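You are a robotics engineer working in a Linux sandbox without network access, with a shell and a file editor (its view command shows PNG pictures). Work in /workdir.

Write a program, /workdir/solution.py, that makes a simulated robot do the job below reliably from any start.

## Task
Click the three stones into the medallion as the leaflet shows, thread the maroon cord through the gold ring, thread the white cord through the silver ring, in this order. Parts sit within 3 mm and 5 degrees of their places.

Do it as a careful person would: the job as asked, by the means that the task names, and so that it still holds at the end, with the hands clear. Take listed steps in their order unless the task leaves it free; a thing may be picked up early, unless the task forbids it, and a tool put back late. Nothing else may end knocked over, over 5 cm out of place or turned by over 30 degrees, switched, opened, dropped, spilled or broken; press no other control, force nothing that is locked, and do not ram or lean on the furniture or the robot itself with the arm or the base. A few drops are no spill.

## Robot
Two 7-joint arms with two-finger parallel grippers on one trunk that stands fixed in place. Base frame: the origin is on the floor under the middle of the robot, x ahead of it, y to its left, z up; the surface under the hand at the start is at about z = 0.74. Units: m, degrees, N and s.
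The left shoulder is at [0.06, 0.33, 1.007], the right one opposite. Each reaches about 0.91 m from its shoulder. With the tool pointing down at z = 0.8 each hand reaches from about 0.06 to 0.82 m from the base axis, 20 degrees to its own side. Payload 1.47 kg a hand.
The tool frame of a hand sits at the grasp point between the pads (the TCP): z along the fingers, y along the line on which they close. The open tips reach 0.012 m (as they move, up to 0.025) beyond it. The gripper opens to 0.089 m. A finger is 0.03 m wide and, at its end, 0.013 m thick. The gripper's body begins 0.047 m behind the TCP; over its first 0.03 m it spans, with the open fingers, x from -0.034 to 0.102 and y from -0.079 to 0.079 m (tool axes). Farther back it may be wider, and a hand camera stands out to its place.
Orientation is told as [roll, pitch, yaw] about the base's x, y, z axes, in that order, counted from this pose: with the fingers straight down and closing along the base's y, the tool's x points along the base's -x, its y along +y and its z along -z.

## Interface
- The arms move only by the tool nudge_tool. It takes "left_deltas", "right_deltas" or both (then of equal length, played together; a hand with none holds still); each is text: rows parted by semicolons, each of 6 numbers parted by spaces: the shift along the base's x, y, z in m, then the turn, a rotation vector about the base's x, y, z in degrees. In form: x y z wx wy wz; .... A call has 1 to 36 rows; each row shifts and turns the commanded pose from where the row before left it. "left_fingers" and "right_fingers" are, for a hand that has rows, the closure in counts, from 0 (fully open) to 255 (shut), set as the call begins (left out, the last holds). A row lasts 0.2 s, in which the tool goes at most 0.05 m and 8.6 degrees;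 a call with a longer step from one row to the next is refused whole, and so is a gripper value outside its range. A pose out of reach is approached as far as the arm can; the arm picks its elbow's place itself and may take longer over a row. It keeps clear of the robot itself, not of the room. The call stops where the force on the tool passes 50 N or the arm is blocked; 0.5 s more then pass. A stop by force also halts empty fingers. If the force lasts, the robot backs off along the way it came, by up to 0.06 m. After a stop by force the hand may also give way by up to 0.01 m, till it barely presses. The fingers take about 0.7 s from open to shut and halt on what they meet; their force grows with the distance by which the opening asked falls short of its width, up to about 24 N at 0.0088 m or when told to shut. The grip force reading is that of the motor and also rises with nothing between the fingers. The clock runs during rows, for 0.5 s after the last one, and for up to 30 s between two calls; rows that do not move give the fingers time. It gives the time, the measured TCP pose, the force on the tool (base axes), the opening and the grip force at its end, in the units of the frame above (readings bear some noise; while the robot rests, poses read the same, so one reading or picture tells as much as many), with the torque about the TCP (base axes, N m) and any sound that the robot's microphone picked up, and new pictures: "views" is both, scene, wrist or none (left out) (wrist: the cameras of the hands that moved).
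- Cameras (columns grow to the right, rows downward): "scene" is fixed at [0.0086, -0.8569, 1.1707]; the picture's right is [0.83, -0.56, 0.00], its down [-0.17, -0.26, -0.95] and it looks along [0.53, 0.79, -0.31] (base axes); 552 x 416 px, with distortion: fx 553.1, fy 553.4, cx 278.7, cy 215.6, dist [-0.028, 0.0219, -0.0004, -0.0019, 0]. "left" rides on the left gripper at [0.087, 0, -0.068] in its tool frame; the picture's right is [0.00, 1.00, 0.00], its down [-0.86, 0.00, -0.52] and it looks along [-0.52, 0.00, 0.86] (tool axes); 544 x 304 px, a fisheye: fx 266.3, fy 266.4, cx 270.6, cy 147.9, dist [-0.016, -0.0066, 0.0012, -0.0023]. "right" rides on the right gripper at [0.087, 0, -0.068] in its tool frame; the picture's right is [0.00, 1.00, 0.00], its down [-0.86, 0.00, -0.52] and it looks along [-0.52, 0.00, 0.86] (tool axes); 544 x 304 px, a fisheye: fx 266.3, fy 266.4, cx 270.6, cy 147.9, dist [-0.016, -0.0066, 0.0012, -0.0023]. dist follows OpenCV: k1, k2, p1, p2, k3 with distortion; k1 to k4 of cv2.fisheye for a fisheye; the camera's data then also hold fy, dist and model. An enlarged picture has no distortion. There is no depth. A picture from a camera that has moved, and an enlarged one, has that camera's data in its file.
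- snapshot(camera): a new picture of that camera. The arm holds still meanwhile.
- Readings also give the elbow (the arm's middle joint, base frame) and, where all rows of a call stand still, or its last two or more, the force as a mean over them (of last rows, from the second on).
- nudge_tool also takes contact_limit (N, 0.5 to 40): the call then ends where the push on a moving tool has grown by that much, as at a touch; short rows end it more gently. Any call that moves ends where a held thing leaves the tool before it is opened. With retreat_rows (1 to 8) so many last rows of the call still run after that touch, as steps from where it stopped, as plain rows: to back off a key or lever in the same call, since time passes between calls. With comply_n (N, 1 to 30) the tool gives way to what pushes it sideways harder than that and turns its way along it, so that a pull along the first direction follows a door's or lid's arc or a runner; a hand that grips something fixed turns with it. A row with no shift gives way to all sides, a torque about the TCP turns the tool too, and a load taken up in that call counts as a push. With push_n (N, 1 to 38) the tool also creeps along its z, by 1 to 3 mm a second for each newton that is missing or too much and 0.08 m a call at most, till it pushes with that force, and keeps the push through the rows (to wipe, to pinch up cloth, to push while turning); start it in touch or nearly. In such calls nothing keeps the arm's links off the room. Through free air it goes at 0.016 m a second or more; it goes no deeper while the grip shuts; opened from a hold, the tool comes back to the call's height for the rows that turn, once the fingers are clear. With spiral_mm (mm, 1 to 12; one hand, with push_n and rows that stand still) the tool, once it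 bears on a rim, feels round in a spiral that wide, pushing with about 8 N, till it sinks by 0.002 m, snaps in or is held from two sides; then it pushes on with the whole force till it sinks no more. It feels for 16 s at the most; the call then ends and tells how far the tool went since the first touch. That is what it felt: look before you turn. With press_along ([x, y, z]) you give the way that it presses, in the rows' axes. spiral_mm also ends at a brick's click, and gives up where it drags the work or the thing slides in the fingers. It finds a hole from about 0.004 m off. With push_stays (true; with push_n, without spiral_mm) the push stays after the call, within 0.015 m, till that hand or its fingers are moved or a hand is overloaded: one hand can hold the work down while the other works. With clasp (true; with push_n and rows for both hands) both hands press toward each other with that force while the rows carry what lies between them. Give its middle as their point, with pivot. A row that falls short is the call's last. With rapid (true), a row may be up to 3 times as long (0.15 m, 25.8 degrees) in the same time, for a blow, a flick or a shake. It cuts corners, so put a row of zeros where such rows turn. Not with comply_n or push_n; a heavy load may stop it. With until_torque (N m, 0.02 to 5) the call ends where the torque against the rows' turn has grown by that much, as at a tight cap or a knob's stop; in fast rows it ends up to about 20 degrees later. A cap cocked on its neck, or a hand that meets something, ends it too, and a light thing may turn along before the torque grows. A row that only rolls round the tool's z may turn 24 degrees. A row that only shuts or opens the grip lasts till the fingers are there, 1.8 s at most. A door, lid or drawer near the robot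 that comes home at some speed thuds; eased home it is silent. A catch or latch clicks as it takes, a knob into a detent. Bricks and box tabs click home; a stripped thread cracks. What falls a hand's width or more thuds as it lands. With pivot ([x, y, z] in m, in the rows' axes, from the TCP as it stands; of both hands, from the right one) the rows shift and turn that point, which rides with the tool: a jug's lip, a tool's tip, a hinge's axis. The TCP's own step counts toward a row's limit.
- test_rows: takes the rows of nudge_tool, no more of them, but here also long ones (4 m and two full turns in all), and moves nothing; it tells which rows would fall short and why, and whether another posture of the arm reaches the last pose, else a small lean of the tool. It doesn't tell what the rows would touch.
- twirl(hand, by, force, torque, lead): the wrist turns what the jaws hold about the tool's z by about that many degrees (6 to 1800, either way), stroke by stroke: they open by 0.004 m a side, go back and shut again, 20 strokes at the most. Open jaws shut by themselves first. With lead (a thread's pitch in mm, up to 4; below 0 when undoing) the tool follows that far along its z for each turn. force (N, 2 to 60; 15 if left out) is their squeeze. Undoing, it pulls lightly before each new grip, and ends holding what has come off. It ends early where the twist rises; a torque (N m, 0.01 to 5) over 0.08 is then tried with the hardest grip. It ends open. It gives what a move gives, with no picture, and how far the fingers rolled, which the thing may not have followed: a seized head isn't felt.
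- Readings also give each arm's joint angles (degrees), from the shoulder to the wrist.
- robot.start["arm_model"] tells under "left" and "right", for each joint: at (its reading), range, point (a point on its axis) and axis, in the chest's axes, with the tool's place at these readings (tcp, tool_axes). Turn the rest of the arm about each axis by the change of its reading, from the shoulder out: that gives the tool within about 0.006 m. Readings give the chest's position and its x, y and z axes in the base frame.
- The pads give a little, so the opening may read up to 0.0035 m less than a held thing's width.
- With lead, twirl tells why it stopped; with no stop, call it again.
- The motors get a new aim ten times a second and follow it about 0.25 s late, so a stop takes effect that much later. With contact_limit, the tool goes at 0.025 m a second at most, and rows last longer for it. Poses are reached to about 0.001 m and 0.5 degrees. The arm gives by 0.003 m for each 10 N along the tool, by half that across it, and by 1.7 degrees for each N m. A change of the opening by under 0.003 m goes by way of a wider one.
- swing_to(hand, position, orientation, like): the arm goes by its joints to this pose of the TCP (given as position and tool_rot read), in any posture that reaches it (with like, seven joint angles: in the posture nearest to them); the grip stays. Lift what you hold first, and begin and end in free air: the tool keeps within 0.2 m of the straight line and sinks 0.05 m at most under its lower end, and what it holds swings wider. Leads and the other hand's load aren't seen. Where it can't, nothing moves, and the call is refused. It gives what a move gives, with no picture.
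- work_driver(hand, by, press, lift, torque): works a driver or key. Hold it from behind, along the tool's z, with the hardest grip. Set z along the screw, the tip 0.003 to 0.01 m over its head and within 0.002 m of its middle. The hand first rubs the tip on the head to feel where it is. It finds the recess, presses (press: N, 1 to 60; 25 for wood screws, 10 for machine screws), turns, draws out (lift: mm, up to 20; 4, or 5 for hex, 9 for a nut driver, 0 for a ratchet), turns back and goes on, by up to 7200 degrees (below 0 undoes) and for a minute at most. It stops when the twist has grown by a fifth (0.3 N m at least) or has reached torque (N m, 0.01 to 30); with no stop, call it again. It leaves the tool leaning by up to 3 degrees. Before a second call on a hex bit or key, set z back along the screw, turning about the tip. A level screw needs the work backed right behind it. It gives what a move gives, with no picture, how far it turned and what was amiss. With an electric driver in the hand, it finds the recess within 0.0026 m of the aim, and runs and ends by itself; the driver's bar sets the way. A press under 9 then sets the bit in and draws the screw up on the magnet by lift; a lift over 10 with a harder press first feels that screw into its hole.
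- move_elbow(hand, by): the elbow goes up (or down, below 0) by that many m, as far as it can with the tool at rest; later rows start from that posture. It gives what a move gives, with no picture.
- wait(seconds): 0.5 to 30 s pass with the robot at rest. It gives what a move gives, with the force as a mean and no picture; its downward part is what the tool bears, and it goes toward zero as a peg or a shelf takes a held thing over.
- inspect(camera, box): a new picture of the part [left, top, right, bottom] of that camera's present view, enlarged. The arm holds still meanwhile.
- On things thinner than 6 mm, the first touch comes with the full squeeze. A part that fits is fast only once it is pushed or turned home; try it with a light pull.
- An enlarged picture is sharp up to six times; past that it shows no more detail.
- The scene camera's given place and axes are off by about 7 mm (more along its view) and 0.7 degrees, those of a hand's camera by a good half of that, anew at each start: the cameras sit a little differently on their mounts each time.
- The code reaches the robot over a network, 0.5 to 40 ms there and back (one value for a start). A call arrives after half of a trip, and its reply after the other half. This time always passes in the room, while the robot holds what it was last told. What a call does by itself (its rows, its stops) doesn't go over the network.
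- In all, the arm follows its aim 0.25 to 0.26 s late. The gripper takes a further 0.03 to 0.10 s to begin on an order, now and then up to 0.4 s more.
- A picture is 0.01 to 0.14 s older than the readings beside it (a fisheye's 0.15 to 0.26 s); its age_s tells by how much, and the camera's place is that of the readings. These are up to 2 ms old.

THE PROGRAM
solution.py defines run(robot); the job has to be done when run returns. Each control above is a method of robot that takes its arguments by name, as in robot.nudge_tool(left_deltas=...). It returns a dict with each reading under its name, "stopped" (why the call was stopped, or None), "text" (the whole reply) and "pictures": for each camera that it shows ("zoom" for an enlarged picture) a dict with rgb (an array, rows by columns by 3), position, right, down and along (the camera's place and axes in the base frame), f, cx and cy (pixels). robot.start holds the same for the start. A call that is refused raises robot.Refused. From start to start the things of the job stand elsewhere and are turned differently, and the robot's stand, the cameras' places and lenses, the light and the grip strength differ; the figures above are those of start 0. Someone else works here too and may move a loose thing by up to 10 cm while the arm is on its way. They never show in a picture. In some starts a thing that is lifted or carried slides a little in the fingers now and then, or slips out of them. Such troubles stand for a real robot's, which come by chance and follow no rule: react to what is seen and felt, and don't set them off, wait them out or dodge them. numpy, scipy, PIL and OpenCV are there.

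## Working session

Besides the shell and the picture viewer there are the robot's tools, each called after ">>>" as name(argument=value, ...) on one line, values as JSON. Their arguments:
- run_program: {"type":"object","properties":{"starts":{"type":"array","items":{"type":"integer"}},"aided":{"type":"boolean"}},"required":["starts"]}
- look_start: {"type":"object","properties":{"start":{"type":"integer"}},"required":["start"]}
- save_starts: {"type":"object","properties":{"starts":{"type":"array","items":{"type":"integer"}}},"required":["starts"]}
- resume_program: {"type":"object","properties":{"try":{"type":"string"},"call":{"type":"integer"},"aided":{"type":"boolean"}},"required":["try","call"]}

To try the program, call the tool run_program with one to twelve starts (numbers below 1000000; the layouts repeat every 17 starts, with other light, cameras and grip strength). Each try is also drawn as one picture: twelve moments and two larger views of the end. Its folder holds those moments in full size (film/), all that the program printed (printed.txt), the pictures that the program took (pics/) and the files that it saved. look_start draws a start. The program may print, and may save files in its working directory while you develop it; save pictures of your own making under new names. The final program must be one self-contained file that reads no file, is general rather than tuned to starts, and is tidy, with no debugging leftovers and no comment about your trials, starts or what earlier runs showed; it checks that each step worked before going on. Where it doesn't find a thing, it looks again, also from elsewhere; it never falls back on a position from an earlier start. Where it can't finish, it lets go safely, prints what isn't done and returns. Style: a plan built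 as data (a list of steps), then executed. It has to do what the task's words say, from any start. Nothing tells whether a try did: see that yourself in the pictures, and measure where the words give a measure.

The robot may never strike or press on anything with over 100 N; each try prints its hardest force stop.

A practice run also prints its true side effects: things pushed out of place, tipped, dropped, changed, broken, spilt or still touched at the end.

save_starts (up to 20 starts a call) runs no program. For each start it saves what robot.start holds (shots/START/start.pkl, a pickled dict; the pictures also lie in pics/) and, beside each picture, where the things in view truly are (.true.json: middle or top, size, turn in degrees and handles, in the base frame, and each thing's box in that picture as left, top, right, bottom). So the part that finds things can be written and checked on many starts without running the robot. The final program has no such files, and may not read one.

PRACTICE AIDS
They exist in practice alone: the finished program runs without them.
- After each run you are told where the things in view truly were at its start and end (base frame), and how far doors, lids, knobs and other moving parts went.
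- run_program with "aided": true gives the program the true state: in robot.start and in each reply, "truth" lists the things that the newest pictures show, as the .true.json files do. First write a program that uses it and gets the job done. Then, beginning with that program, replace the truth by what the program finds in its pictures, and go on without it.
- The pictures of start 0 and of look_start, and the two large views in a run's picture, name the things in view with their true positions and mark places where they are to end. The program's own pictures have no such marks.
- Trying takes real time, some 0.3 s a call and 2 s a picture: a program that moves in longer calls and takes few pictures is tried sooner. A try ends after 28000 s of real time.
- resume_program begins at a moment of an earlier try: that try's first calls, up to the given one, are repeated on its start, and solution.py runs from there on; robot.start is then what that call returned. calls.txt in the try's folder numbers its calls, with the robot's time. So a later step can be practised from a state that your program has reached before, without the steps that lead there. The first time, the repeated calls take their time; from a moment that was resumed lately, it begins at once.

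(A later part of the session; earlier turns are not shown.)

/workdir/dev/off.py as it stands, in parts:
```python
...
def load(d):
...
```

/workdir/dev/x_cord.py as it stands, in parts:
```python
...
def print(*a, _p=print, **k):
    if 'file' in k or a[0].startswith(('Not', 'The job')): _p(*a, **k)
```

```bash
cd /workdir && cp solution_036.py.bak solution.py && cat src/35_setting.py src/90_plan.py
```

```text
# ---------------------------------------------------------------------------------------------
# Setting the stones

TAPS = 0.0013 * np.array([(0, 0), (1, 0), (-1, 0), (0, 1), (0, -1), (2, 0), (-2, 0), (1, 1), (-1, -1), (1, -1), (-1, 1)])


@dataclass(frozen=True)
class Hold:
    """A way to hold a stone."""

    tilt: float         # of the hand as it takes the stone
    lead: float         # how far ahead of the TCP the stone's middle is
    bite: float         # how far the fingertips reach past that middle
    turn: float = 0.0   # how much further the hand tilts before it puts the stone down
    for_cup: bool = False

    @property
    def offset(self):
        """The stone's middle in the tool frame."""
        return np.array([-self.lead, 0.0, TIP - self.bite])


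# A stone in a side cup is held off the fingers' middle, so that they keep clear of the large one.
FOR_CUP = {stone: Hold(0, 0.007 if stone.cup_x else 0.0, 0.001, for_cup=True) for stone in STONES}
TO_STAND_UP = Hold(0, 0.008, 0.0035, turn=65)
TO_TIP_OVER = Hold(-15, 0.0, 0.0006, turn=80)
TO_SHIFT = [Hold(0, 0.0, 0.003), Hold(0, 0.008, 0.003), Hold(0, -0.008, 0.003),
            Hold(-20, -0.009, 0.0025), Hold(25, 0.009, 0.002), Hold(45, 0.01, 0.0014)]


@dataclass
class Grasp:
    """How a hand takes a stone: `centre` is where it lay, `offset` where it is in the tool frame."""

    hand: Hand
    stone: Stone
    hold: Hold
    yaw: float
    opening: float
    centre: np.ndarray
    offset: np.ndarray

    def tcp(self, centre, yaw, tilt):
        """The TCP's place that puts the held stone's middle there."""
        return centre - tool_axes(yaw, tilt) @ self.offset

    def place(self, back):
        """The TCP's place on the way in, this far short of the stone."""
        return self.tcp(self.centre, self.yaw, self.hold.tilt) - back * tool_axes(self.yaw, self.hold.tilt)[:, 2]

    @property
    def holds(self):
        return STONE_HEIGHT - 0.003 < self.hand.width < 2 * self.stone.radius + 0.0022

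    def let_go(self):
        self.hand.fingers(2 * self.stone.radius + 0.008)
        self.hand.move(self.hand.aim + 0.03 * UP, step=0.008)


def choose_grasp(bench, lie, holds, yaws=range(0, 360, 10)):
    """The roomiest grasp in one of these ways and at one of these yaws, or None if there is none."""
    neighbours = [[*centre, other.radius + 0.001] for other, centre in lie.neighbours.items()]
    balls = np.array([*bench.medallion.balls(), *neighbours])
    balls = balls[balls[:, 2] + balls[:, 3] > lie.centre[2] - 0.002]
    options = []
    for hand, hold, yaw, spare in product(bench.hands.values(), holds, yaws, (0.007, 0.004)):
        if hand.wrist_yaw(yaw) is None:
            continue
        grasp = Grasp(hand, lie.stone, hold, hand.wrist_yaw(yaw), 2 * (lie.stone.radius + spare), lie.centre, hold.offset)
        room = gripper_room(balls, grasp.place(0), tool_axes(yaw, hold.tilt), grasp.opening, *[SIGHT_LINE] * hold.for_cup)
        effort = 0.02 * hand.strain(lie.centre) + 0.00001 * abs(abs(grasp.yaw) - 130) + 0.0001 * abs(hold.tilt) + 0.1 * abs(hold.lead)
        if room > 0.0015:
            options.append((effort - min(room, spare) - 0.3 * min(room, 0.015), grasp))
    for _, grasp in sorted(options, key=lambda option: option[0])[:20]:
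        if bench.use(grasp.hand.side).reaches(grasp.place(0), grasp.yaw, grasp.hold.tilt):
            note("choose", grasp.hand.side, grasp.yaw, grasp.hold, grasp.opening, "room %.1f" % (1e3 * gripper_room(balls, grasp.place(0), tool_axes(grasp.yaw, grasp.hold.tilt), grasp.opening)))  # DEV
            return grasp
    return None


def look_again(grasp):
    """Correct the place of an upright stone from a view on the way down to it."""
    view = grasp.hand.look(grasp.centre, 0.025)
    outline = stone_outline(view, grasp.stone, grasp.centre)
    centre, miss = (None, np.inf) if outline is None else fit_outline(view, outline, grasp.stone, grasp.centre, UP)
    note("again", centre is not None and (centre - grasp.centre) * 1e3, "miss %.2f" % (miss * 1e3))  # DEV
    if miss > 0.0006 or flat_distance(centre, grasp.centre) > 0.007:
        raise Setback("the stone does not stand where it was seen")
    grasp.centre = centre


def take(bench, grasp):
    """Close the fingers on the stone."""
    hand, diameter = grasp.hand, 2 * grasp.stone.radius
    hand.travel(grasp.place(0.095), grasp.yaw, grasp.hold.tilt, bench.safe_z, opening=grasp.opening, rest=1)
    for back, next_back, pace in ((0.095, 0.018, {"step": 0.02}), (0.018, 0.0, {"step": 0.004, "contact_limit": 3})):
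        if grasp.hold.for_cup:
            look_again(grasp)
        hand.pass_through([hand.goal(grasp.place(back)), hand.goal(grasp.place(next_back))], rest=1, **pace)
    if np.linalg.norm(hand.position - grasp.place(0)) > 0.003:
        hand.move(grasp.place(0.095))
        raise Setback("the fingers met something on their way to the stone")
    hand.home_in(grasp.place(0))
    for opening in (diameter - 0.002, diameter + 0.004, 0):    # the first, light grip centres it
        hand.fingers(opening)
    grasp.offset = (grasp.centre - hand.position) @ hand.axes * [1, 0, 1]
    note("grasp", hand.side, grasp.yaw, grasp.offset * 1e3, hand.width)  # DEV
    if not grasp.holds:
        hand.move(grasp.place(0.095), opening=grasp.opening)
        raise Setback("the fingers did not close on the stone")


def carry(bench, grasp, centre, yaw, tilt):
    """Carry the held stone to a place, going round the medallion rather than over it."""
    hand, middle = grasp.hand, bench.medallion.centre
    inward = hand.axes[:, 2]
    start, goal = hand.aim + inward * (bench.safe_z - hand.aim[2]) / inward[2], grasp.tcp(centre, yaw, tilt)
    first = bearing(start - middle)
    last = first + (bearing(goal - middle) - first + 180) % 360 - 180
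    steps = np.linspace([flat_distance(start, middle), first, hand.yaw], [flat_distance(goal, middle), last, yaw], 5)
    arc = [(middle + radius * heading(angle) + bench.headroom * UP, turn, 0) for radius, angle, turn in steps]
    hand.pass_through([hand.goal(start), *arc, (arc[-1][0], yaw, tilt), (goal, yaw, tilt)], step=0.025, rest=2)


def put_down(bench, grasp):
    """Lower the held stone until it or a finger touches, and let go."""
    hand = grasp.hand
    drop = (hand.position + hand.axes @ grasp.offset)[2] - bench.medallion.board_z - 0.001
    hand.move(hand.aim - drop * UP, step=0.002, contact_limit=2)
    note("down", ((hand.position + hand.axes @ grasp.offset)[2] - bench.medallion.board_z) * 1e3, hand.width)  # DEV
    grasp.let_go()


@contextmanager
def holding(bench, grasp):
    """Take a stone, and put it back if what is done with it goes wrong."""
    take(bench, grasp)
    try:
        yield
    except bench.mishaps:
        if grasp.holds:
            with suppress(*bench.mishaps):
                carry(bench, grasp, grasp.centre + 0.015 * UP, grasp.yaw, grasp.hold.tilt)
        if grasp.holds:
            put_down(bench, grasp)
        raise


def free_spot(bench, hand):
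    """A bare place for a stone on the board, beyond the medallion and on the hand's side."""
    around = bench.medallion.centre + [0.1, 0.13 * hand.outward, STONE_HEIGHT / 2 - RING_HEIGHT]
    bench.face(hand, around, 0.3, 105 * hand.outward)
    plan = Plan(hand.look(around, 0.14), around, (0.09, 0.1), 0.002)
    room = cv2.distanceTransform(cv2.medianBlur(plan.bare.astype(np.uint8), 3), cv2.DIST_L2, 3)
    near = (abs(plan.points - around)[..., :2] < [0.012, 0.04]).all(axis=-1)
    return plan.point(cv2.minMaxLoc(room * near)[3])


def shift_stone(bench, lie):
    """Move a stone to a free place, and turn it toward upright on the way where there is room for that."""
    grasp = None
    if lie.axis is not None and lie.axis[2] < 0:
        grasp = choose_grasp(bench, lie, [TO_TIP_OVER])
    elif lie.axis is not None and lie.axis[2] == 0:
        grasp = choose_grasp(bench, lie, [TO_STAND_UP], [bearing(-lie.axis)])
    grasp = grasp or choose_grasp(bench, lie, TO_SHIFT)
    if grasp is None:
        raise Setback("the fingers have no room round the stone")
    spot = free_spot(bench, grasp.hand)
    with holding(bench, grasp):
        carry(bench, grasp, spot + 0.018 * UP, 105 * grasp.hand.outward, grasp.hold.tilt + grasp.hold.turn)
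        put_down(bench, grasp)


def cup_yaw(bench, hand, stone):
    """The yaw at which the hand comes to a cup from the medallion's rim."""
    return bench.medallion.yaw + (180 * hand.outward if stone.cup_x >= 0 else 0)


def bring_to_cup(bench, grasp):
    """Carry the held stone to the medallion's side, see how it sits in the fingers, and move it over its cup."""
    hand, stone = grasp.hand, grasp.stone
    middle, yaw = bench.medallion.centre, cup_yaw(bench, hand, stone)
    aside = heading(yaw + 90) * np.copysign(0.05, (hand.aim - middle) @ heading(yaw + 90))
    carry(bench, grasp, middle - 0.075 * heading(yaw) + aside + 0.018 * UP, yaw, 0)
    slide = measure_slide(hand, stone, hand.position + hand.axes @ grasp.offset)
    if not grasp.holds or np.linalg.norm(slide) > 0.004:
        raise Setback("the stone has moved in the fingers")
    grasp.offset = grasp.offset + slide
    hand.move(grasp.tcp(stone.seat(bench.medallion) + 0.015 * UP, yaw, 0), step=0.015, rest=2)
    bench.track_medallion(hand.look(middle, 0.062))
    note("track", bench.medallion.centre, bench.medallion.yaw)  # DEV


def click_in(bench, grasp):
    """Lower the held stone into its cup, feeling round for it by taps, until it snaps in."""
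    hand, since = grasp.hand, len(bench.sounds)
    seated = grasp.tcp(grasp.stone.seat(bench.medallion), hand.yaw, 0)
    for tap in TAPS:
        above = seated + hand.axes[:, :2] @ tap + 0.005 * UP
        hand.move(above, step=0.005, rest=1)
        hand.home_in(above)
        hand.move(hand.aim - 0.009 * UP, step=0.0008, contact_limit=4)
        note("touch", (hand.position - seated) * 1e3, bench.sounds[since:])  # DEV
        if bench.heard("snap", since):
            return grasp.let_go()
        hand.rise(above[2], step=0.005)
    raise Setback("the stone did not snap in")


def press_stone(bench, stone):
    """Press a stone that lies in its cup with the shut fingertips. Returns whether it snapped in."""
    hand, since = bench.best_hand(bench.medallion.centre), len(bench.sounds)
    yaw = cup_yaw(bench, hand, stone)
    pressed = stone.seat(bench.medallion) + (STONE_HEIGHT / 2 + TIP) * UP - FOR_CUP[stone].lead * heading(yaw)
    hand.travel(pressed + 0.01 * UP, yaw, 0, bench.safe_z, opening=0, rest=4)
    hand.move(pressed - 0.004 * UP, step=0.0008, contact_limit=4)
    note("press", stone.name, (hand.position - pressed) * 1e3, bench.sounds[since:])  # DEV
    hand.move(pressed + 0.02 * UP, step=0.01)
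    return bench.heard("snap", since)


def in_cup(bench, stone, centre):
    return centre is not None and np.linalg.norm(centre - stone.seat(bench.medallion)) < 0.004


def set_stone(bench, stone):
    """Click a stone into its cup; one that can't be taken upright as it lies is moved first."""
    since = bench.begun.setdefault(stone, len(bench.sounds))
    for _ in range(6):
        lie = find_stone(bench, stone)
        if in_cup(bench, stone, lie.centre) and (bench.heard("snap", since) or press_stone(bench, stone)):
            return
        upright = lie.axis is not None and lie.axis[2] > 0
        grasp = choose_grasp(bench, lie, [FOR_CUP[stone]]) if upright else None
        try:
            if grasp:
                with holding(bench, grasp):
                    bring_to_cup(bench, grasp)
                    return click_in(bench, grasp)
            shift_stone(bench, lie)
        except Slipped:
            print(f"The {stone.name} stone slipped out of the fingers.")
            note("SLIPPED")  # DEV
    raise Setback("the stone could not be taken upright")


def check_stones(bench):
    """See that every stone is in its cup, and press them home again if one was heard to pop out."""
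    found = survey_medallion(bench)
    astray = [stone for stone in STONES if not in_cup(bench, stone, found.get(stone))]
    for stone in astray:
        set_stone(bench, stone)
    if astray:
        raise Setback("a stone had left its cup")
    if bench.heard("pop", 0):
        for stone in STONES:
            press_stone(bench, stone)


def straighten(bench):
    """Turn the medallion back by its green stone, if clicking in the others has drawn it round on its stand."""
    note("askew %.1f" % (bench.medallion.yaw - bench.first_yaw))  # DEV
    if abs(bench.medallion.yaw - bench.first_yaw) < 2.5:
        return
    hand, hold = bench.best_hand(bench.medallion.centre), FOR_CUP[GREEN]
    grasp = Grasp(hand, GREEN, hold, cup_yaw(bench, hand, GREEN), 2 * GREEN.radius + 0.008, GREEN.seat(bench.medallion), hold.offset)
    hand.travel(grasp.place(0.015), grasp.yaw, 0, bench.safe_z, opening=grasp.opening, rest=2)
    bench.track_medallion(hand.look(bench.medallion.centre, 0.062))
    grasp.centre = GREEN.seat(bench.medallion)
    hand.move(grasp.place(0), step=0.004, rest=1, contact_limit=3)
    hand.fingers(2 * GREEN.radius - 0.003)
    note("holding %.1f" % (bench.medallion.yaw - bench.first_yaw), hand.width, (hand.position - grasp.place(0)) * 1e3, _REC.log[-1][2][hand.side + "_wrist_force"])  # DEV
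    hand.move(yaw=hand.yaw + bench.first_yaw - bench.medallion.yaw, eased=True, rest=2)
    bench.medallion.yaw = bench.first_yaw
    grasp.let_go()
    check_stones(bench)
    note("turned back to %.1f" % (bench.medallion.yaw - bench.first_yaw))  # DEV
    if abs(bench.medallion.yaw - bench.first_yaw) > 3.5:
        raise Setback("the medallion still stands askew")


# ---------------------------------------------------------------------------------------------
# The job

# Each step: its name, how often it is tried, and what does it. A step checks its own result.
PLAN = [
    ("find the medallion", 2, find_medallion),
    ("calibrate the right camera", 2, calibrate, "right"),
    ("calibrate the left camera", 2, calibrate, "left"),
    ("click in the green stone", 5, set_stone, GREEN),
    ("click in the red stone", 5, set_stone, RED),
    ("click in the blue stone", 5, set_stone, BLUE),
    ("check the stones", 3, check_stones),
    ("set the medallion straight", 5, straighten),
    ("thread the maroon cord through the gold ring", 16, thread_cord, MAROON),
    ("thread the white cord through the silver ring", 16, thread_cord, WHITE),
    ("check the maroon cord", 4, check_cord, MAROON),
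    ("check the stones again", 3, check_stones),
]


def perform(bench, name, tries, action, *arguments):
    """Try a step until it has worked. Returns whether it has."""
    for hand in bench.hands.values():
        hand.shortfalls = 0
    for _ in range(tries):
        try:
            action(bench, *arguments)
        except bench.mishaps as reason:
            print(f"Trying to {name}: {reason}.")
            note("SETBACK", reason)  # DEV
        else:
            note("done", name)  # DEV
            return True
    return False


def run(robot):
    bench, steps = Bench(robot), list(PLAN)
    while steps and perform(bench, *steps[0]):
        steps.pop(0)
    for hand in bench.active:  # DEV
        bench.face(hand, bench.medallion.centre - 0.03 * UP, 0.3, 120 * hand.outward, -10)  # DEV
        hand.look(bench.medallion.centre - 0.03 * UP, 0.14)  # DEV
    bench.clear()
    print("Not done: " + "; ".join(name for name, *_ in steps) + "." if steps else "The job is done.")
```

```bash
cd /workdir && ls runs/040_start122 runs/040_start122/pics | head -60; cat runs/040_start122/notes.txt; cat runs/040_start122/printed.txt; cat dev/tail.py; cat dev/x_straight.py
```

```text
runs/040_start122:
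calls.txt
film
film.png
log.pkl
notes.txt
pics
printed.txt
solution.py

runs/040_start122/pics:
201_zoom.json
201_zoom.png
203_left.json
203_left.png
204_right.json
204_right.png
211_right.json
211_right.png
214_zoom.json
214_zoom.png
217_zoom.json
217_zoom.png
220_zoom.json
220_zoom.png
224_zoom.json
224_zoom.png
227_zoom.json
227_zoom.png
230_zoom.json
230_zoom.png
237_zoom.json
237_zoom.png
240_zoom.json
240_zoom.png
243_zoom.json
243_zoom.png
246_zoom.json
246_zoom.png
250_zoom.json
250_zoom.png
253_zoom.json
253_zoom.png
256_zoom.json
256_zoom.png
259_zoom.json
259_zoom.png
263_zoom.json
263_zoom.png
265_zoom.json
265_zoom.png
274_zoom.json
274_zoom.png
277_zoom.json
277_zoom.png
280_zoom.json
280_zoom.png
283_zoom.json
283_zoom.png
286_zoom.json
[12] done find the medallion
[27] calibrated right [0.3964 0.0056 0.8206] 2.919507264617661 [-1.3129  0.6867 -0.0588 -0.381  -5.1726 -0.939 ]
[27] done calibrate the right camera
[45] calibrated left [0.3959 0.0041 0.8206] 2.758582558572483 [-0.9281 -0.635   4.109  -3.9781 -3.8968  0.2857]
[45] done calibrate the left camera
[45] done zero
[57] seen green [ 0.625 -0.25   0.5  ] [0.96 0.89 0.86 0.95]
[57] seen red [-19.875  -1.125   0.5  ] [0.95 0.83 0.84 0.94]
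[57] seen blue [20.      0.8333  0.7778] [1.   0.98 0.99 0.99]
[57] done check the stones
[57] askew 2.6
[61] holding 2.2 0.02 [ 0.1311 -0.2453  0.2227] [0.0, -0.2, -0.1]
[76] seen green [ 0.     -1.2692  0.5385] [0.96 0.88 0.87 0.95]
[76] seen red [-20.5714  -2.5714   0.7143] [0.94 0.86 0.84 0.95]
[76] seen blue [19.1667  0.3333  0.7778] [1.   0.98 0.98 1.  ]
[76] turned back to 4.1
[76] SETBACK the medallion still stands askew
[76] askew 4.1
[80] holding 3.8 0.0199 [-1.7027 -0.2311 -0.8343] [-1.1, 1.9, 0.4]
[95] seen green [ 0.0882 -1.0588  0.7647] [0.96 0.88 0.86 0.95]
[95] seen red [-20.25    -2.75     0.6667] [0.94 0.86 0.83 0.94]
[95] seen blue [19.3846  0.8077  0.6923] [1.   0.98 0.98 0.99]
[95] turned back to 5.1
[95] SETBACK the medallion still stands askew
[95] askew 5.1
[99] holding 4.7 0.02 [-1.222   0.5484 -0.2788] [-0.2, -0.7, 0.3]
[114] seen green [ 0.5769 -0.2308  0.6154] [0.95 0.88 0.86 0.95]
[114] seen red [-20.1667  -0.8333   0.6667] [0.94 0.85 0.83 0.94]
[114] seen blue [19.875  0.75   0.75 ] [1.   0.98 0.99 1.  ]
[114] turned back to 2.5
[114] done set the medallion straight
Trying to set the medallion straight: the medallion still stands askew.
Trying to set the medallion straight: the medallion still stands askew.
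The job is done.


# ---- dev tail
import pickle as _pickle, traceback as _tb
np.set_printoptions(precision=4, suppress=True, linewidth=170)
_REC = None
def note(*a):
    with open('notes.txt', 'a') as f: print('[%d]' % (len(_REC.log) - 1), *a, file=f)
class _Rec:
    def __init__(s, robot):
        s._r = robot; s.start = robot.start; s.Refused = robot.Refused; s.log = [('start', {}, robot.start)]
    def __getattr__(s, name):
        def f(**k):
            r = getattr(s._r, name)(**k); s.log.append((name, k, r))
            h = [l for l in r['text'].splitlines() if l.startswith('heard')]
            if h or 'out of reach' in r['text'] or (r['stopped'] and 'contact_limit' not in k and 'spiral_mm' not in k): note('  !!', name, h, r['stopped'], [l for l in r['text'].splitlines() if 'out of reach' in l])
            return r
        return f
_real_run = run
def run(robot):
    global _REC
    _REC = _Rec(robot)
    try: _real_run(_REC)
    finally: _pickle.dump(_REC.log, open('log.pkl', 'wb'))

_init = Bench.__init__
def init(self, robot):
    start = dict(robot.wait(seconds=0.5)); start['pictures'] = {s: robot.snapshot(camera=s)['pictures'][s] for s in OUTWARD}
    robot.start = start; _init(self, robot)
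Bench.__init__ = init
def zero(bench): bench.first_yaw = 0.0
PLAN = PLAN[:3] + [("zero", 1, zero)] + PLAN[6:8]
```

```bash
cd /workdir && cat runs/038_start122/printed.txt; sed -n 1,400p runs/038_start122/calls.txt | cut -c1-170 | sed -n 95,175p
```

```text
The job is done.
95 137.0 s nudge_tool
96 137.9 s nudge_tool
97 138.9 s nudge_tool
98 140.9 s nudge_tool
99 142.5 s nudge_tool
100 144.0 s nudge_tool
101 151.1 s nudge_tool
102 151.2 s inspect
103 153.2 s nudge_tool
104 153.2 s inspect
105 154.7 s nudge_tool
106 155.6 s nudge_tool
107 158.0 s nudge_tool
108 158.7 s nudge_tool
109 159.6 s nudge_tool
110 160.6 s nudge_tool
111 161.5 s nudge_tool
112 162.4 s nudge_tool
113 164.7 s nudge_tool
114 166.0 s nudge_tool
115 167.4 s nudge_tool
116 167.4 s test_rows
117 174.2 s nudge_tool
118 174.2 s snapshot
119 175.3 s nudge_tool
120 179.1 s swing_to
121 181.5 s swing_to
122 181.6 s test_rows
123 185.5 s nudge_tool
124 185.5 s inspect
125 185.7 s test_rows
126 189.4 s nudge_tool
127 189.5 s inspect
128 189.6 s test_rows
129 193.3 s nudge_tool
130 193.3 s inspect
131 193.4 s test_rows
132 197.2 s nudge_tool
133 197.2 s inspect
134 201.2 s test_rows
135 209.4 s nudge_tool
136 211.5 s nudge_tool
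137 211.6 s inspect
138 213.4 s nudge_tool
139 213.4 s inspect
140 215.5 s nudge_tool
141 216.5 s nudge_tool
142 218.0 s nudge_tool
143 219.6 s nudge_tool
144 221.1 s nudge_tool
145 228.8 s nudge_tool
146 229.6 s nudge_tool
147 229.6 s inspect
148 231.6 s nudge_tool
149 231.6 s inspect
150 233.1 s nudge_tool
151 234.0 s nudge_tool
152 235.0 s nudge_tool
153 237.6 s nudge_tool
154 239.1 s nudge_tool
155 240.5 s nudge_tool
156 242.0 s nudge_tool
157 245.8 s swing_to
158 248.4 s swing_to
159 248.4 s test_rows
160 252.3 s nudge_tool
161 252.4 s inspect
162 252.5 s test_rows
163 256.2 s nudge_tool
164 256.2 s inspect
165 256.4 s test_rows
166 260.1 s nudge_tool
167 260.1 s inspect
168 260.2 s test_rows
169 264.0 s nudge_tool
170 264.0 s inspect
171 265.2 s test_rows
172 273.4 s nudge_tool
173 275.3 s nudge_tool
174 275.4 s inspect
175 280.7 s nudge_tool
```

```bash
cd /workdir && cat src/00_base.py src/10_medallion.py src/20_bench.py
```

```text
"""Click three stones into a medallion and thread a cord through each of its two rings.

Lengths are in metres, angles in degrees. A hand's pose is told by its TCP, its yaw (the
heading in which its camera looks) and its tilt (above zero the camera's side is raised).
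"""
from contextlib import contextmanager, suppress
from dataclasses import dataclass
from functools import cached_property
from itertools import product

import cv2
import numpy as np
from scipy.ndimage import binary_fill_holes, map_coordinates
from scipy.optimize import least_squares
from scipy.spatial.transform import Rotation

UP = np.array([0.0, 0.0, 1.0])

# The robot.
TIP = 0.0247                    # reach of the nearly shut fingertips beyond the TCP
FINGER_HALF = 0.015             # half of a finger's width
FINGER_THICK = 0.013
# Boxes that run on backward from a face: the spans of x and of |y|, and the face's z, in the tool frame.
GRIPPER = [(-0.017, 0.017, 0, 0.047, -0.005), (-0.012, 0.012, 0, 0.087, -0.044), (-0.034, 0.11, 0, 0.05, -0.047)]
SIGHT_LINE = (0, 0.075, 0, 0.012, 0)
CAMERA_AT = np.array([0.087, 0.0, -0.068])
MOUNT_AXES = np.array([[0, -0.8558, -0.5173], [1, 0, 0], [0, -0.5173, 0.8558]])     # the camera's, as columns
CLEAR_SIGHT = 18.0              # angle from the tool's axis to the middle of the camera's free field
OUTWARD = {"left": 1, "right": -1}
YAW_RANGE = (0.0, 285.0)        # of either hand, counted toward its own side
TABLE_Z = 0.74


class Setback(Exception):
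    """A try at a step went wrong."""


class Slipped(Setback):
    """The held thing left the fingers."""


class OutOfReach(Setback):
    """An arm could not get to a pose."""


def unit(vector):
    return vector / np.linalg.norm(vector)


def heading(yaw):
    angle = np.radians(yaw)
    return np.stack([np.cos(angle), np.sin(angle), 0 * angle], -1)


def bearing(vector):
    return float(np.degrees(np.arctan2(vector[1], vector[0])))


def flat_distance(a, b):
    return np.linalg.norm((np.asarray(a) - np.asarray(b))[..., :2], axis=-1)


def tool_axes(yaw, tilt=0.0, roll=0.0):
    """The tool's x, y and z axes as columns."""
    return Rotation.from_euler("xyz", [roll, tilt, yaw], degrees=True).as_matrix() @ np.diag([-1.0, 1.0, -1.0])


def gripper_room(balls, tcp, axes, opening, *more_boxes):
    """The room between the gripper, on its way in along its axis, and balls given as x, y, z and radius."""
    x, y, z = ((balls[:, :3] - tcp) @ axes).T
    fingers = (-FINGER_HALF, FINGER_HALF, opening / 2, opening / 2 + FINGER_THICK, TIP)
    gaps = [np.linalg.norm([x - x.clip(x0, x1), abs(y) - abs(y).clip(y0, y1), (z - face).clip(0)], axis=0)
            for x0, x1, y0, y1, face in (fingers, *GRIPPER, *more_boxes)]
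    return (np.min(gaps, axis=0) - balls[:, 3]).min(initial=1.0)


def disc(radius):
    size = 2 * int(round(radius)) + 1
    return cv2.getStructuringElement(cv2.MORPH_ELLIPSE, (size, size))


# ---------------------------------------------------------------------------------------------
# Pictures


class View:
    """A hand camera's picture, with its colours told relative to the yellow board.

    The three channels are logarithms of ratios, so shade and colour cast drop out of the first
    two: `green` is green against red, `blue` is blue against both, `light` is the brightness.
    """

    def __init__(self, picture, hand):
        self.picture, self.hand = picture, hand
        self.rgb = np.asarray(picture["rgb"])
        red, green, blue = np.log(cv2.GaussianBlur(self.rgb.astype(np.float32) + 4, (0, 0), 0.8)).transpose(2, 0, 1)
        channels = np.stack([green - red, blue - (red + green) / 2, (red + green) / 2])
        yellow = (channels[0] > -0.35) & (channels[0] < 0.15) & (channels[2] > np.percentile(channels[2], 30))
        if yellow.sum() < 500:
            yellow[:] = True
        yellow &= channels[1] <= np.percentile(channels[1][yellow], 10) + 0.15
        self.green, self.blue, self.light = channels - np.median(channels[:, yellow], axis=1)[:, None, None]

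    def camera(self, mount=None):
        """The camera's true place, and its axes (right, down, along) as rows."""
        mount = self.hand.mount if mount is None else mount
        axes = np.array([self.picture[name] for name in ("right", "down", "along")])
        return self.picture["position"] + mount[:3] @ axes, Rotation.from_rotvec(mount[3:]).as_matrix().T @ axes

    def project(self, points, mount=None):
        origin, axes = self.camera(mount)
        return to_pixels(self.picture, (points - origin) @ axes.T)

    def ray(self, pixel):
        """Origin and direction of the line of sight through a pixel of an enlarged picture."""
        origin, axes = self.camera()
        picture = self.picture
        return origin, unit(np.array([pixel[0] - picture["cx"], pixel[1] - picture["cy"], picture["f"]]) @ axes)

    def scale(self, point):
        """Pixels for each metre at this point."""
        origin, axes = self.camera()
        return self.picture["f"] / ((point - origin) @ axes[2])

    @staticmethod
    def sample(channel, pixels, outside=0.0):
        return map_coordinates(channel, np.moveaxis(pixels, -1, 0)[::-1], order=1, cval=outside)


def to_pixels(lens, points):
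    """Pixels of points that are given in the camera's axes."""
    across, depth = points[..., :2], points[..., 2:]
    if lens.get("model") == "fisheye":
        radius = np.linalg.norm(across, axis=-1, keepdims=True) + 1e-9
        angle = np.arctan2(radius, depth)
        bent = angle * (1 + sum(k * angle ** (2 * i + 2) for i, k in enumerate(lens["dist"])))
        across = across * bent / radius
    else:
        across = across / np.maximum(depth, 1e-3)
    return across * [lens["f"], lens.get("fy", lens["f"])] + [lens["cx"], lens["cy"]]


class Plan:
    """A view redrawn as seen from straight above, true to scale at one height."""

    def __init__(self, view, centre, half_size, pitch=0.001):
        self.pitch = pitch
        self.corner = np.array(centre, float) - [half_size[0], half_size[1], 0.0]
        cells = np.mgrid[:int(2 * half_size[0] / pitch), :int(2 * half_size[1] / pitch)]
        self.points = self.point(np.stack([cells[1], cells[0]], -1))
        pixels = view.project(self.points)
        self.green, self.blue = view.sample(view.green, pixels), view.sample(view.blue, pixels, 1.0)
        self.light = view.sample(view.light, pixels, -3.0)
        self.bare = (self.blue < 0.2) & (abs(self.green) < 0.12)
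        self.board = self._outline(self.bare)

    def _outline(self, bare):
        solid = cv2.morphologyEx(bare.astype(np.uint8), cv2.MORPH_OPEN, disc(0.012 / self.pitch))
        board = np.zeros_like(solid)
        if solid.any():
            cv2.fillConvexPoly(board, cv2.convexHull(cv2.findNonZero(solid)), 1)
        return board > 0

    def point(self, cell):
        """The place of a cell that is given as (column, row)."""
        cell = np.asarray(cell, float)
        return self.corner + np.stack([cell[..., 1], cell[..., 0], 0 * cell[..., 0]], -1) * self.pitch

    def cell(self, point):
        return (point - self.corner)[..., 1::-1] / self.pitch

    def at(self, channel, points):
        """A channel's values at these places."""
        return View.sample(channel, self.cell(points))


# ---------------------------------------------------------------------------------------------
# The arms


class Hand:
    """One arm with its gripper and camera."""

    def __init__(self, robot, side, sounds):
        self.robot, self.side, self.sounds = robot, side, sounds
        self.outward = OUTWARD[side]
        self.shoulder = np.array([0.06, 0.33 * self.outward, 1.007])
        self.lens = robot.start["pictures"][side]
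        self.mount = np.zeros(6)        # the camera's shift and turn on its mount, in its own axes
        self.shortfalls = 0             # how often it has fallen short in the present step
        self.read(robot.start)
        _, self.tilt, self.yaw = robot.start[side + "_tool_rot"]
        self.aim, self.aim_axes = self.position, self.axes

    def read(self, reply):
        roll, pitch, yaw = reply[self.side + "_tool_rot"]
        self.position, self.axes = np.array(reply[self.side + "_position"]), tool_axes(yaw, pitch, roll)
        self.width, joints = reply[self.side + "_width"], reply[self.side + "_joint angles"]
        self.fell_short = self.side + " hand out of reach" in reply["text"]
        self.twisted = self.fell_short or abs(joints[2]) > 50 or joints[5] < 0

    def call(self, control, **arguments):
        reply = getattr(self.robot, control)(**arguments)
        self.sounds += [line for line in reply["text"].splitlines() if line.startswith("heard")]
        return reply

    def rows(self, poses):
        """The rows that lead from the commanded pose through poses given as (position, yaw, tilt)."""
        rows, position, axes = [], self.aim, self.aim_axes
        for next_position, yaw, tilt in poses:
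            next_axes = tool_axes(yaw, tilt)
            turn = Rotation.from_matrix(next_axes @ axes.T).as_rotvec(degrees=True)
            rows.append(" ".join(f"{value:.6f}" for value in (*(next_position - position), *turn)))
            position, axes = next_position, next_axes
        return {self.side + "_deltas": "; ".join(rows)}

    def line(self, start, goal, step=0.04, eased=False):
        """Poses along the straight line between two poses; an eased line starts and ends softly."""
        turn = np.hypot(goal[1] - start[1], goal[2] - start[2])
        count = max(1, np.linalg.norm(goal[0] - start[0]) / step, turn / 6.5)
        count = int(np.ceil(max(8, 2 * count) if eased else count))
        shares = np.arange(1, count + 1) / count
        if eased:
            shares = shares - np.sin(2 * np.pi * shares) / (2 * np.pi)
        return [tuple(a + (b - a) * share for a, b in zip(start, goal)) for share in shares]

    @property
    def pose(self):
        return self.aim, self.yaw, self.tilt

    def follow(self, poses, opening=None, **options):
        """Play the poses as rows. Only a move with a contact limit may end early."""
        if opening is not None:
            options[self.side + "_fingers"] = int(np.clip(255 - opening / 0.000349, 0, 255))
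        for first in range(0, len(poses), 36):
            part = poses[first:first + 36]
            reply = self.call("nudge_tool", **self.rows(part), **options)
            self.read(reply)
            aim, self.yaw, self.tilt = part[-1]
            self.aim, self.aim_axes = aim + 0.3 * (self.position - aim), tool_axes(self.yaw, self.tilt)
            if reply["stopped"] or self.fell_short or "push_n" in options:
                self._adopt_reading()
            if "left the tool" in (reply["stopped"] or ""):
                raise Slipped("it slipped out of the fingers")
            if self.fell_short:
                self.shortfalls += 1
                raise OutOfReach(f"the {self.side} arm did not get all the way")
            if reply["stopped"] and "contact_limit" in options:
                return
            if reply["stopped"]:
                raise Setback(f"the {self.side} arm was stopped on its way")

    def swing(self, position, yaw):
        """Rise, and go by the joints to a pose with the fingers down and the arm in an upright plane."""
        with suppress(Setback):
            self.rise(position[2] - 0.03)
        inward = -self.outward * bearing(position - self.shoulder)
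        like = [inward, 0, 0, 110, 0, 75, yaw * self.outward + inward - 180]
        reply = self.call("swing_to", hand=self.side, position=list(position), orientation=[0, 0, yaw], like=like)
        self.read(reply)
        self.yaw = yaw
        self._adopt_reading()
        if reply["stopped"]:
            raise Setback(f"the {self.side} arm was stopped on its way")

    def _adopt_reading(self):
        """Take the measured pose as the commanded one."""
        self.aim, self.aim_axes = self.position, self.axes
        self.yaw += (bearing(self.axes[:, 1]) - 90 - self.yaw + 180) % 360 - 180
        self.tilt = float(np.degrees(np.arcsin(self.axes[2, 0])))

    def goal(self, position=None, yaw=None, tilt=None):
        return (self.aim if position is None else np.asarray(position, float),
                self.yaw if yaw is None else yaw, self.tilt if tilt is None else tilt)

    def move(self, position=None, yaw=None, tilt=None, step=0.04, eased=False, rest=0, **options):
        """Go straight to a pose and stand there for `rest` rows."""
        goal = self.goal(position, yaw, tilt)
        self.follow(self.line(self.pose, goal, step, eased) + [goal] * rest, **options)

    def pass_through(self, corners, step=0.04, rest=0, **options):
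        """Go straight from pose to pose."""
        lines = [self.line(start, end, step) for start, end in zip([self.pose, *corners], corners)]
        self.follow(sum(lines, []) + [corners[-1]] * rest, **options)

    def travel(self, position, yaw, tilt, floor, **options):
        """Go to a pose, crossing at the height `floor` or above it."""
        goal = self.goal(position, yaw, tilt)
        above = [(np.array([*pose[0][:2], max(pose[0][2], floor)]), *pose[1:]) for pose in (self.pose, goal)]
        self.pass_through([*above, goal], **options)

    def reaches(self, position, yaw, tilt):
        poses = self.line(self.pose, (position, yaw, tilt))[::-8][::-1]
        return "every row is in reach" in self.call("test_rows", **self.rows(poses))["text"]

    def strain(self, point):
        """How ill a point suits this arm: how far it is from where the arm is neither folded up nor stretched."""
        return abs(flat_distance(point, self.shoulder) - 0.41) + 0.1 * self.shortfalls

    def home_in(self, position):
        """Correct the hand's place until its reading agrees with this one."""
        for _ in range(3):
            if abs(position - self.position).max() < 0.0006:
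                break
            self.move(self.aim + 0.7 * (position - self.position), rest=1)

    def fingers(self, opening, **options):
        self.move(opening=opening, rest=3, **options)

    def rise(self, height, **options):
        """Go straight up to at least this height."""
        if self.aim[2] < height - 0.001:
            self.move([*self.aim[:2], height], **options)

    def wait(self, seconds):
        self.read(self.call("wait", seconds=seconds))

    def wrist_yaw(self, yaw):
        """This yaw as an angle within the wrist's range, or None if the wrist can't turn there."""
        turn = (yaw * self.outward - YAW_RANGE[0]) % 360 + YAW_RANGE[0]
        return turn * self.outward if turn <= YAW_RANGE[1] else None

    def view_position(self, target, distance, yaw, tilt):
        """The TCP's place from which the camera has the target in the middle of its free field."""
        slant = np.radians(CLEAR_SIGHT - tilt)
        sight = np.sin(slant) * heading(yaw) - np.cos(slant) * UP
        return target - distance * sight - tool_axes(yaw, tilt) @ CAMERA_AT

    def snapshot(self):
        return View(self.call("snapshot", camera=self.side)["pictures"][self.side], self)

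    def look(self, target, radius):
        """An enlarged view of what lies within the radius of the target."""
        seen = ((target - self.position) @ self.axes - CAMERA_AT) @ MOUNT_AXES
        height, width = np.shape(self.lens["rgb"])[:2]
        half = int(np.clip(self.lens["f"] * radius / np.linalg.norm(seen), 46, height // 2))
        column, row = np.clip(to_pixels(self.lens, seen), half, [width - half, height - half]).astype(int).tolist()
        box = [column - half, row - half, column + half, row + half]
        return View(self.call("inspect", camera=self.side, box=box)["pictures"]["zoom"], self)


# ---------------------------------------------------------------------------------------------
# The medallion

RING_SIDE = {"gold": 1, "silver": -1}   # along the medallion's y; its x runs through the cups
RING_OUT = 0.0387                       # from the medallion's middle to a ring's
RING_RADIUS = 0.0129                    # to the middle of the wire
RING_WIRE = 0.0035
RING_SLOPE = 30.0                       # a ring's outer side is raised by this much
RING_HEIGHT = 0.0685                    # above the board
CUP_FLOOR = -0.0055                     # relative to the rings' middles
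WIRE_ANGLES = np.arange(-150, 151, 7.5)


@dataclass
class Medallion:
    """The medallion's pose: the point midway between the rings' middles, and its yaw."""

    centre: np.ndarray
    yaw: float

    def point(self, local):
        return self.centre + np.asarray(local) @ Rotation.from_euler("z", self.yaw, degrees=True).as_matrix().T

    def in_ring(self, ring, outward=0.0, across=0.0, above=0.0):
        """Points that are given in the axes of a ring."""
        side, slope = RING_SIDE[ring], np.radians(RING_SLOPE)
        y = side * (RING_OUT + outward * np.cos(slope) - above * np.sin(slope))
        z = outward * np.sin(slope) + above * np.cos(slope)
        return self.point(np.stack(np.broadcast_arrays(across, y, z), -1))

    def wire(self, ring, angles):
        angles = np.radians(angles)
        return self.in_ring(ring, RING_RADIUS * np.cos(angles), RING_RADIUS * np.sin(angles))

    @property
    def board_z(self):
        return self.centre[2] - RING_HEIGHT

    def balls(self):
        """The medallion with its rings and its stand, as rows of x, y, z and radius."""
        plate = [at for at in product(np.arange(-0.024, 0.025, 0.004), repeat=2) if np.hypot(*at) < 0.0255]
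        parts = [(self.wire(ring, np.arange(0, 360, 15)), RING_WIRE / 2) for ring in RING_SIDE]
        parts += [(self.point([(*at, z) for at in plate for z in (-0.007, 0.004 - RING_HEIGHT)]), 0.004),
                  (self.point([(*at, -0.0095) for at in product((-0.023, 0.023), repeat=2)]), 0.006),
                  (self.point([(0, 0, -depth) for depth in np.arange(0.018, 0.06, 0.006)]), 0.01)]
        return np.array([[*point, radius] for points, radius in parts for point in points])

    def covers(self, view, points):
        """Whether the medallion or its stand lies in the lines of sight to these points."""
        origin, _ = view.camera()
        parts = [((0, 0, -0.003), 0.035)] + [((0, side * RING_OUT, 0), 0.018) for side in (1, -1)]
        parts += [((0, 0, -depth), 0.012) for depth in (0.02, 0.035, 0.05)] + [((0, 0, 0.004 - RING_HEIGHT), 0.03)]
        sights = (points - origin) / (points - origin)[..., 2:]
        return np.any([flat_distance(origin + sights * (self.point(at) - origin)[2], self.point(at)) < radius
                       for at, radius in parts], axis=0)


def ring_signal(picture, ring):
    """About one on the ring's metal and zero on the board."""
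    return np.clip(-picture.green / 0.11 if ring == "gold" else picture.blue / 0.7, -0.3, 1.2)


def spot_medallion(view, around):
    """The rough place of the medallion in a wide view, or None: the largest brownish patch."""
    plan = Plan(view, around, (0.3, 0.5), 0.002)
    board = cv2.erode(plan.board.astype(np.uint8), disc(0.015 / plan.pitch))
    brown = cv2.blur(np.clip(-plan.green, 0, 0.15) * board, (21, 21))
    _, strength, _, cell = cv2.minMaxLoc(brown)
    return plan.point(cell) if strength > 0.04 else None


def spot_rings(view, around):
    """The medallion's rough pose from a view from above, or None."""
    plan = Plan(view, around, (0.1, 0.1), 0.0008)
    radius = np.hypot(*np.mgrid[-24:25, -24:25]) * plan.pitch
    on, off = abs(radius - 0.012) < 0.0016, abs(abs(radius - 0.012) - 0.005) < 0.001
    kernel = on / on.sum() - off / off.sum()
    gold, silver = (cv2.filter2D(ring_signal(plan, ring), -1, kernel) for ring in ("gold", "silver"))
    _, silver_score, _, silver_cell = cv2.minMaxLoc(silver)
    rows, columns = np.indices(gold.shape)
    apart = np.hypot(columns - silver_cell[0], rows - silver_cell[1]) * plan.pitch
    _, gold_score, _, gold_cell = cv2.minMaxLoc(gold * (abs(apart - 2 * RING_OUT) < 0.012))
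    if min(silver_score, gold_score) < 0.2:
        return None
    gold_at, silver_at = plan.point(gold_cell), plan.point(silver_cell)
    return Medallion((gold_at + silver_at) / 2, (bearing(gold_at - silver_at) + 90) % 360 - 180)


def ring_marks(view, medallion, ring, reach):
    """Where the ring's wire shows against the board, within `reach` of where it is expected.

    Each row holds the angle on the ring, the pixel of the wire's middle and the wire's normal there.
    """
    signal, scale = ring_signal(view, ring), view.scale(medallion.in_ring(ring))
    pixels = view.project(medallion.wire(ring, WIRE_ANGLES))
    normals = (view.project(medallion.wire(ring, WIRE_ANGLES + 1)) - pixels)[:, ::-1] * [-1, 1]
    normals /= np.linalg.norm(normals, axis=1, keepdims=True)

    steps = np.arange(-reach, reach + 1e-6, 0.0005) * scale
    shifts = np.stack(np.meshgrid(steps, steps), -1).reshape(-1, 1, 2)
    inner, middle, outer = (view.sample(signal, pixels + shifts + side * RING_WIRE * scale * normals) for side in (-1, 0, 1))
    pixels = pixels + shifts[np.clip(middle - np.maximum(inner, outer), 0, 1).sum(axis=1).argmax()]

    offsets = np.linspace(-0.004, 0.004, 41) * scale
    profiles = view.sample(signal, pixels[:, None] + offsets[:, None] * normals[:, None], outside=1.0)
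    marks = []
    for angle, pixel, normal, profile in zip(WIRE_ANGLES, pixels, normals, profiles):
        sides = np.array([profile[:3].mean(), profile[-3:].mean()])
        if abs(sides).max() > 0.28 or profile.max() - sides.max() < 0.45:
            continue
        cover = np.clip(4 * (profile - sides.mean()) / (profile.max() - sides.mean()) - 1.2, 0, 1)
        solid = np.flatnonzero(cover > 0.5)
        cover[solid[0]:solid[-1]] = 1
        if abs(cover.sum() * 0.0002 - RING_WIRE) < 0.001:
            marks.append([angle, *(pixel + normal * (cover @ offsets) / cover.sum()), *normal])
    return np.array(marks).reshape(-1, 5)


def fit_medallion(medallion, views, reach, height_doubt, calibrate=False):
    """The medallion's pose that best explains its rings in these views, or None if they don't show.

    With `calibrate`, the place of the views' camera on its mount is fitted too, and kept.
    """
    hand = views[0].hand
    sightings = [(view, ring, ring_marks(view, medallion, ring, reach)) for view in views for ring in RING_SIDE]
    if any(sum(len(marks) for _, name, marks in sightings if name == ring) < 8 * len(views) for ring in RING_SIDE):
        return None

    def misses(state):
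        trial, mount = Medallion(state[:3], state[3]), state[4:] if calibrate else None
        return np.concatenate([
            ((view.project(trial.wire(ring, marks[:, 0]), mount) - marks[:, 1:3]) * marks[:, 3:]).sum(axis=1)
            / view.scale(medallion.centre) for view, ring, marks in sightings if len(marks)])

    def residuals(state):
        priors = [(state[2] - medallion.centre[2]) / height_doubt]
        if calibrate:
            priors += [*state[4:7] / 0.005, *state[7:] / np.radians(0.5)]
        return np.r_[misses(state) / 0.001, priors]

    start = np.r_[medallion.centre, medallion.yaw, hand.mount if calibrate else []]
    scales = np.r_[[0.001] * 3, 1.0, [0.001] * 3, [0.005] * 3][:len(start)]
    state = least_squares(residuals, start, x_scale=scales, loss="soft_l1", f_scale=0.5).x
    if np.median(abs(misses(state))) > 0.001:
        return None
    if calibrate:
        hand.mount = state[4:]
    fit_medallion.miss = misses(state); fit_medallion.sightings = sightings  # DEV
    return Medallion(state[:3], state[3])


# ---------------------------------------------------------------------------------------------
# The workplace

SEARCH_SPOTS = [(0.37, 0.0), (0.45, -0.2), (0.45, 0.2), (0.28, -0.2), (0.28, 0.2)]
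CALIBRATION_VIEWS = [(0.19, 10, -15), (0.19, 90, 30), (0.3, 90, 0), (0.19, 180, -15), (0.19, 180, 30)]


class Bench:
    """The two hands, what they have heard, and what is known of the medallion."""

    def __init__(self, robot):
        self.mishaps = (Setback, robot.Refused)
        self.sounds = []
        self.begun = {}     # for each stone, how many sounds had been heard when work on it began
        self.tried = []     # the places at which a cord has been reached for
        self.hands = {side: Hand(robot, side, self.sounds) for side in OUTWARD}
        self.active = list(self.hands.values())
        self.medallion = None
        self.first_yaw = None   # the medallion's, before any work on it
        self.headroom = 0.055

    @property
    def safe_z(self):
        """The TCP's height at which fingers and a held stone pass over everything."""
        return self.medallion.centre[2] + self.headroom if self.medallion else TABLE_Z + 0.2

    def heard(self, sound, since):
        return any(sound in line for line in self.sounds[since:])

    def park(self, hand):
        hand.swing([0.33, 0.47 * hand.outward, TABLE_Z + 0.33], 90 * hand.outward)

    def clear(self):
        """Open the fingers and take the hands away from the work."""
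        for hand in self.active:
            with suppress(*self.mishaps):
                hand.fingers(0.03)
                self.park(hand)

    def use(self, side):
        """This hand, in an easy posture and with the other one out of its way."""
        hand = self.hands[side]
        for other in self.active:
            if other is not hand:
                self.park(other)
        if self.active != [hand] or hand.twisted:
            self.active = [hand]
            hand.swing([0.38, 0.05 * hand.outward, TABLE_Z + 0.31], 110 * hand.outward)
        return hand

    def best_hand(self, point):
        return self.use(min(self.hands, key=lambda side: self.hands[side].strain(point)))

    def face(self, hand, target, distance, yaw, tilt=CLEAR_SIGHT, **options):
        """Bring the hand's camera to where it sees the target from this distance, more steeply if the arm needs that."""
        self.use(hand.side)
        for lean in np.linspace(tilt, CLEAR_SIGHT, 5):
            position = hand.view_position(target, distance, yaw, lean)
            if hand.reaches(position, yaw, lean):
                break
        if lean != tilt: note("steeper", hand.side, target, yaw, tilt, lean)  # DEV
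        with suppress(OutOfReach):
            hand.travel(position, yaw, lean, self.safe_z, rest=1, **options)

    def track_medallion(self, *views):
        """Correct the medallion's pose, if both of its rings show in these views."""
        self.medallion = fit_medallion(self.medallion, views, 0.005, 0.0001) or self.medallion


def find_medallion(bench):
    """Find the medallion and both of its rings."""
    for x, y in SEARCH_SPOTS:
        hand = bench.use("left" if y > 0 else "right")
        spot = np.array([x, y, TABLE_Z + 0.06])
        bench.face(hand, spot, 0.38, 10 * hand.outward)
        rough = spot_medallion(hand.snapshot(), spot)
        if rough is None:
            continue
        rough = rough + 0.02 * UP
        bench.face(hand, rough, 0.24, 10 * hand.outward)
        view = hand.look(rough, 0.09)
        guess = spot_rings(view, rough)
        bench.medallion = guess and fit_medallion(guess, [view], 0.004, 0.02)
        if bench.medallion:
            return
    raise Setback("the medallion was not found")


def calibrate(bench, side):
    """Look at the rings from all round, to learn their place and how the hand's camera sits."""
    hand = bench.use(side)
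    for turn in (0, 35):
        views = []
        for distance, yaw, tilt in CALIBRATION_VIEWS:
            bench.face(hand, bench.medallion.centre, distance, (yaw + turn) * hand.outward, tilt)
            views.append(hand.look(bench.medallion.centre, 0.066))
        rough = fit_medallion(bench.medallion, views, 0.016, 0.02, calibrate=True)
        fine = rough and fit_medallion(rough, views, 0.002, 0.02, calibrate=True)
        if fine:
            bench.medallion, bench.first_yaw = fine, fine.yaw
            note("calibrated", side, fine.centre, fine.yaw, hand.mount * 1e3)  # DEV
            return
    raise Setback(f"the {side} camera does not see the rings")
```

```bash
cd /workdir && cat > /tmp/q.py <<'E'
import pickle,sys,numpy as np
log=pickle.load(open(sys.argv[1]+'/log.pkl','rb'))
last=None
for i,(n,k,r) in enumerate(log):
    t=r.get('truth')
    h=[l for l in r['text'].splitlines() if l.startswith('heard')] if 'text' in r else []
    if h: print(i,n,h)
    if t and last is None: print(t); last=1
    if t:
        d={x['name']:x for x in t} if isinstance(t,list) else t
        print(i,n,' | '.join('%s %s %s'%(nm[:10],np.round(v.get('middle',v.get('top')),4).tolist(),v.get('turn')) for nm,v in d.items() if 'stone' in nm or 'medal' in nm))
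E
python /tmp/q.py runs/040_start122 | cut -c1-330 | head -70
```

```text
[{'name': 'green stone', 'centre': [0.396, 0.005, 0.82], 'size': [0.02, 0.02, 0.011], 'yaw': 70.0, 'tilt': 0, 'foot_top_z': [0.815, 0.826]}, {'name': 'red stone', 'centre': [0.376, 0.004, 0.822], 'size': [0.013, 0.013, 0.011], 'yaw': -124.0, 'tilt': 0, 'foot_top_z': [0.816, 0.827]}, {'name': 'blue stone', 'centre': [0.416, 0.006Traceback (most recent call last):
  File "/tmp/q.py", line 11, in <module>
    print(i,n,' | '.join('%s %s %s'%(nm[:10],np.round(v.get('middle',v.get('top')),4).tolist(),v.get('turn')) for nm,v in d.items() if 'stone' in nm or 'medal' in nm))
              ~~~~~~~~~~^^^^^^^^^^^^^^^^^^^^^^^^^^^^^^^^^^^^^^^^^^^^^^^^^^^^^^^^^^^^^^^^^^^^^^^^^^^^^^^^^^^^^^^^^^^^^^^^^^^^^^^^^^^^^^^^^^^^^^^^^^^^^^^^^^^^^^^^^^^^^^
  File "/tmp/q.py", line 11, in <genexpr>
    print(i,n,' | '.join('%s %s %s'%(nm[:10],np.round(v.get('middle',v.get('top')),4).tolist(),v.get('turn')) for nm,v in d.items() if 'stone' in nm or 'medal' in nm))
                                             ~~~~~~~~^^^^^^^^^^^^^^^^^^^^^^^^^^^^^^^^
    return _wrapfunc(a, 'round', decimals=decimals, out=out)
    return _wrapit(obj, method, *args, **kwds)
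    result = getattr(arr, method)(*args, **kwds)
TypeError: unsupported operand type(s) for *: 'NoneType' and 'float'
```

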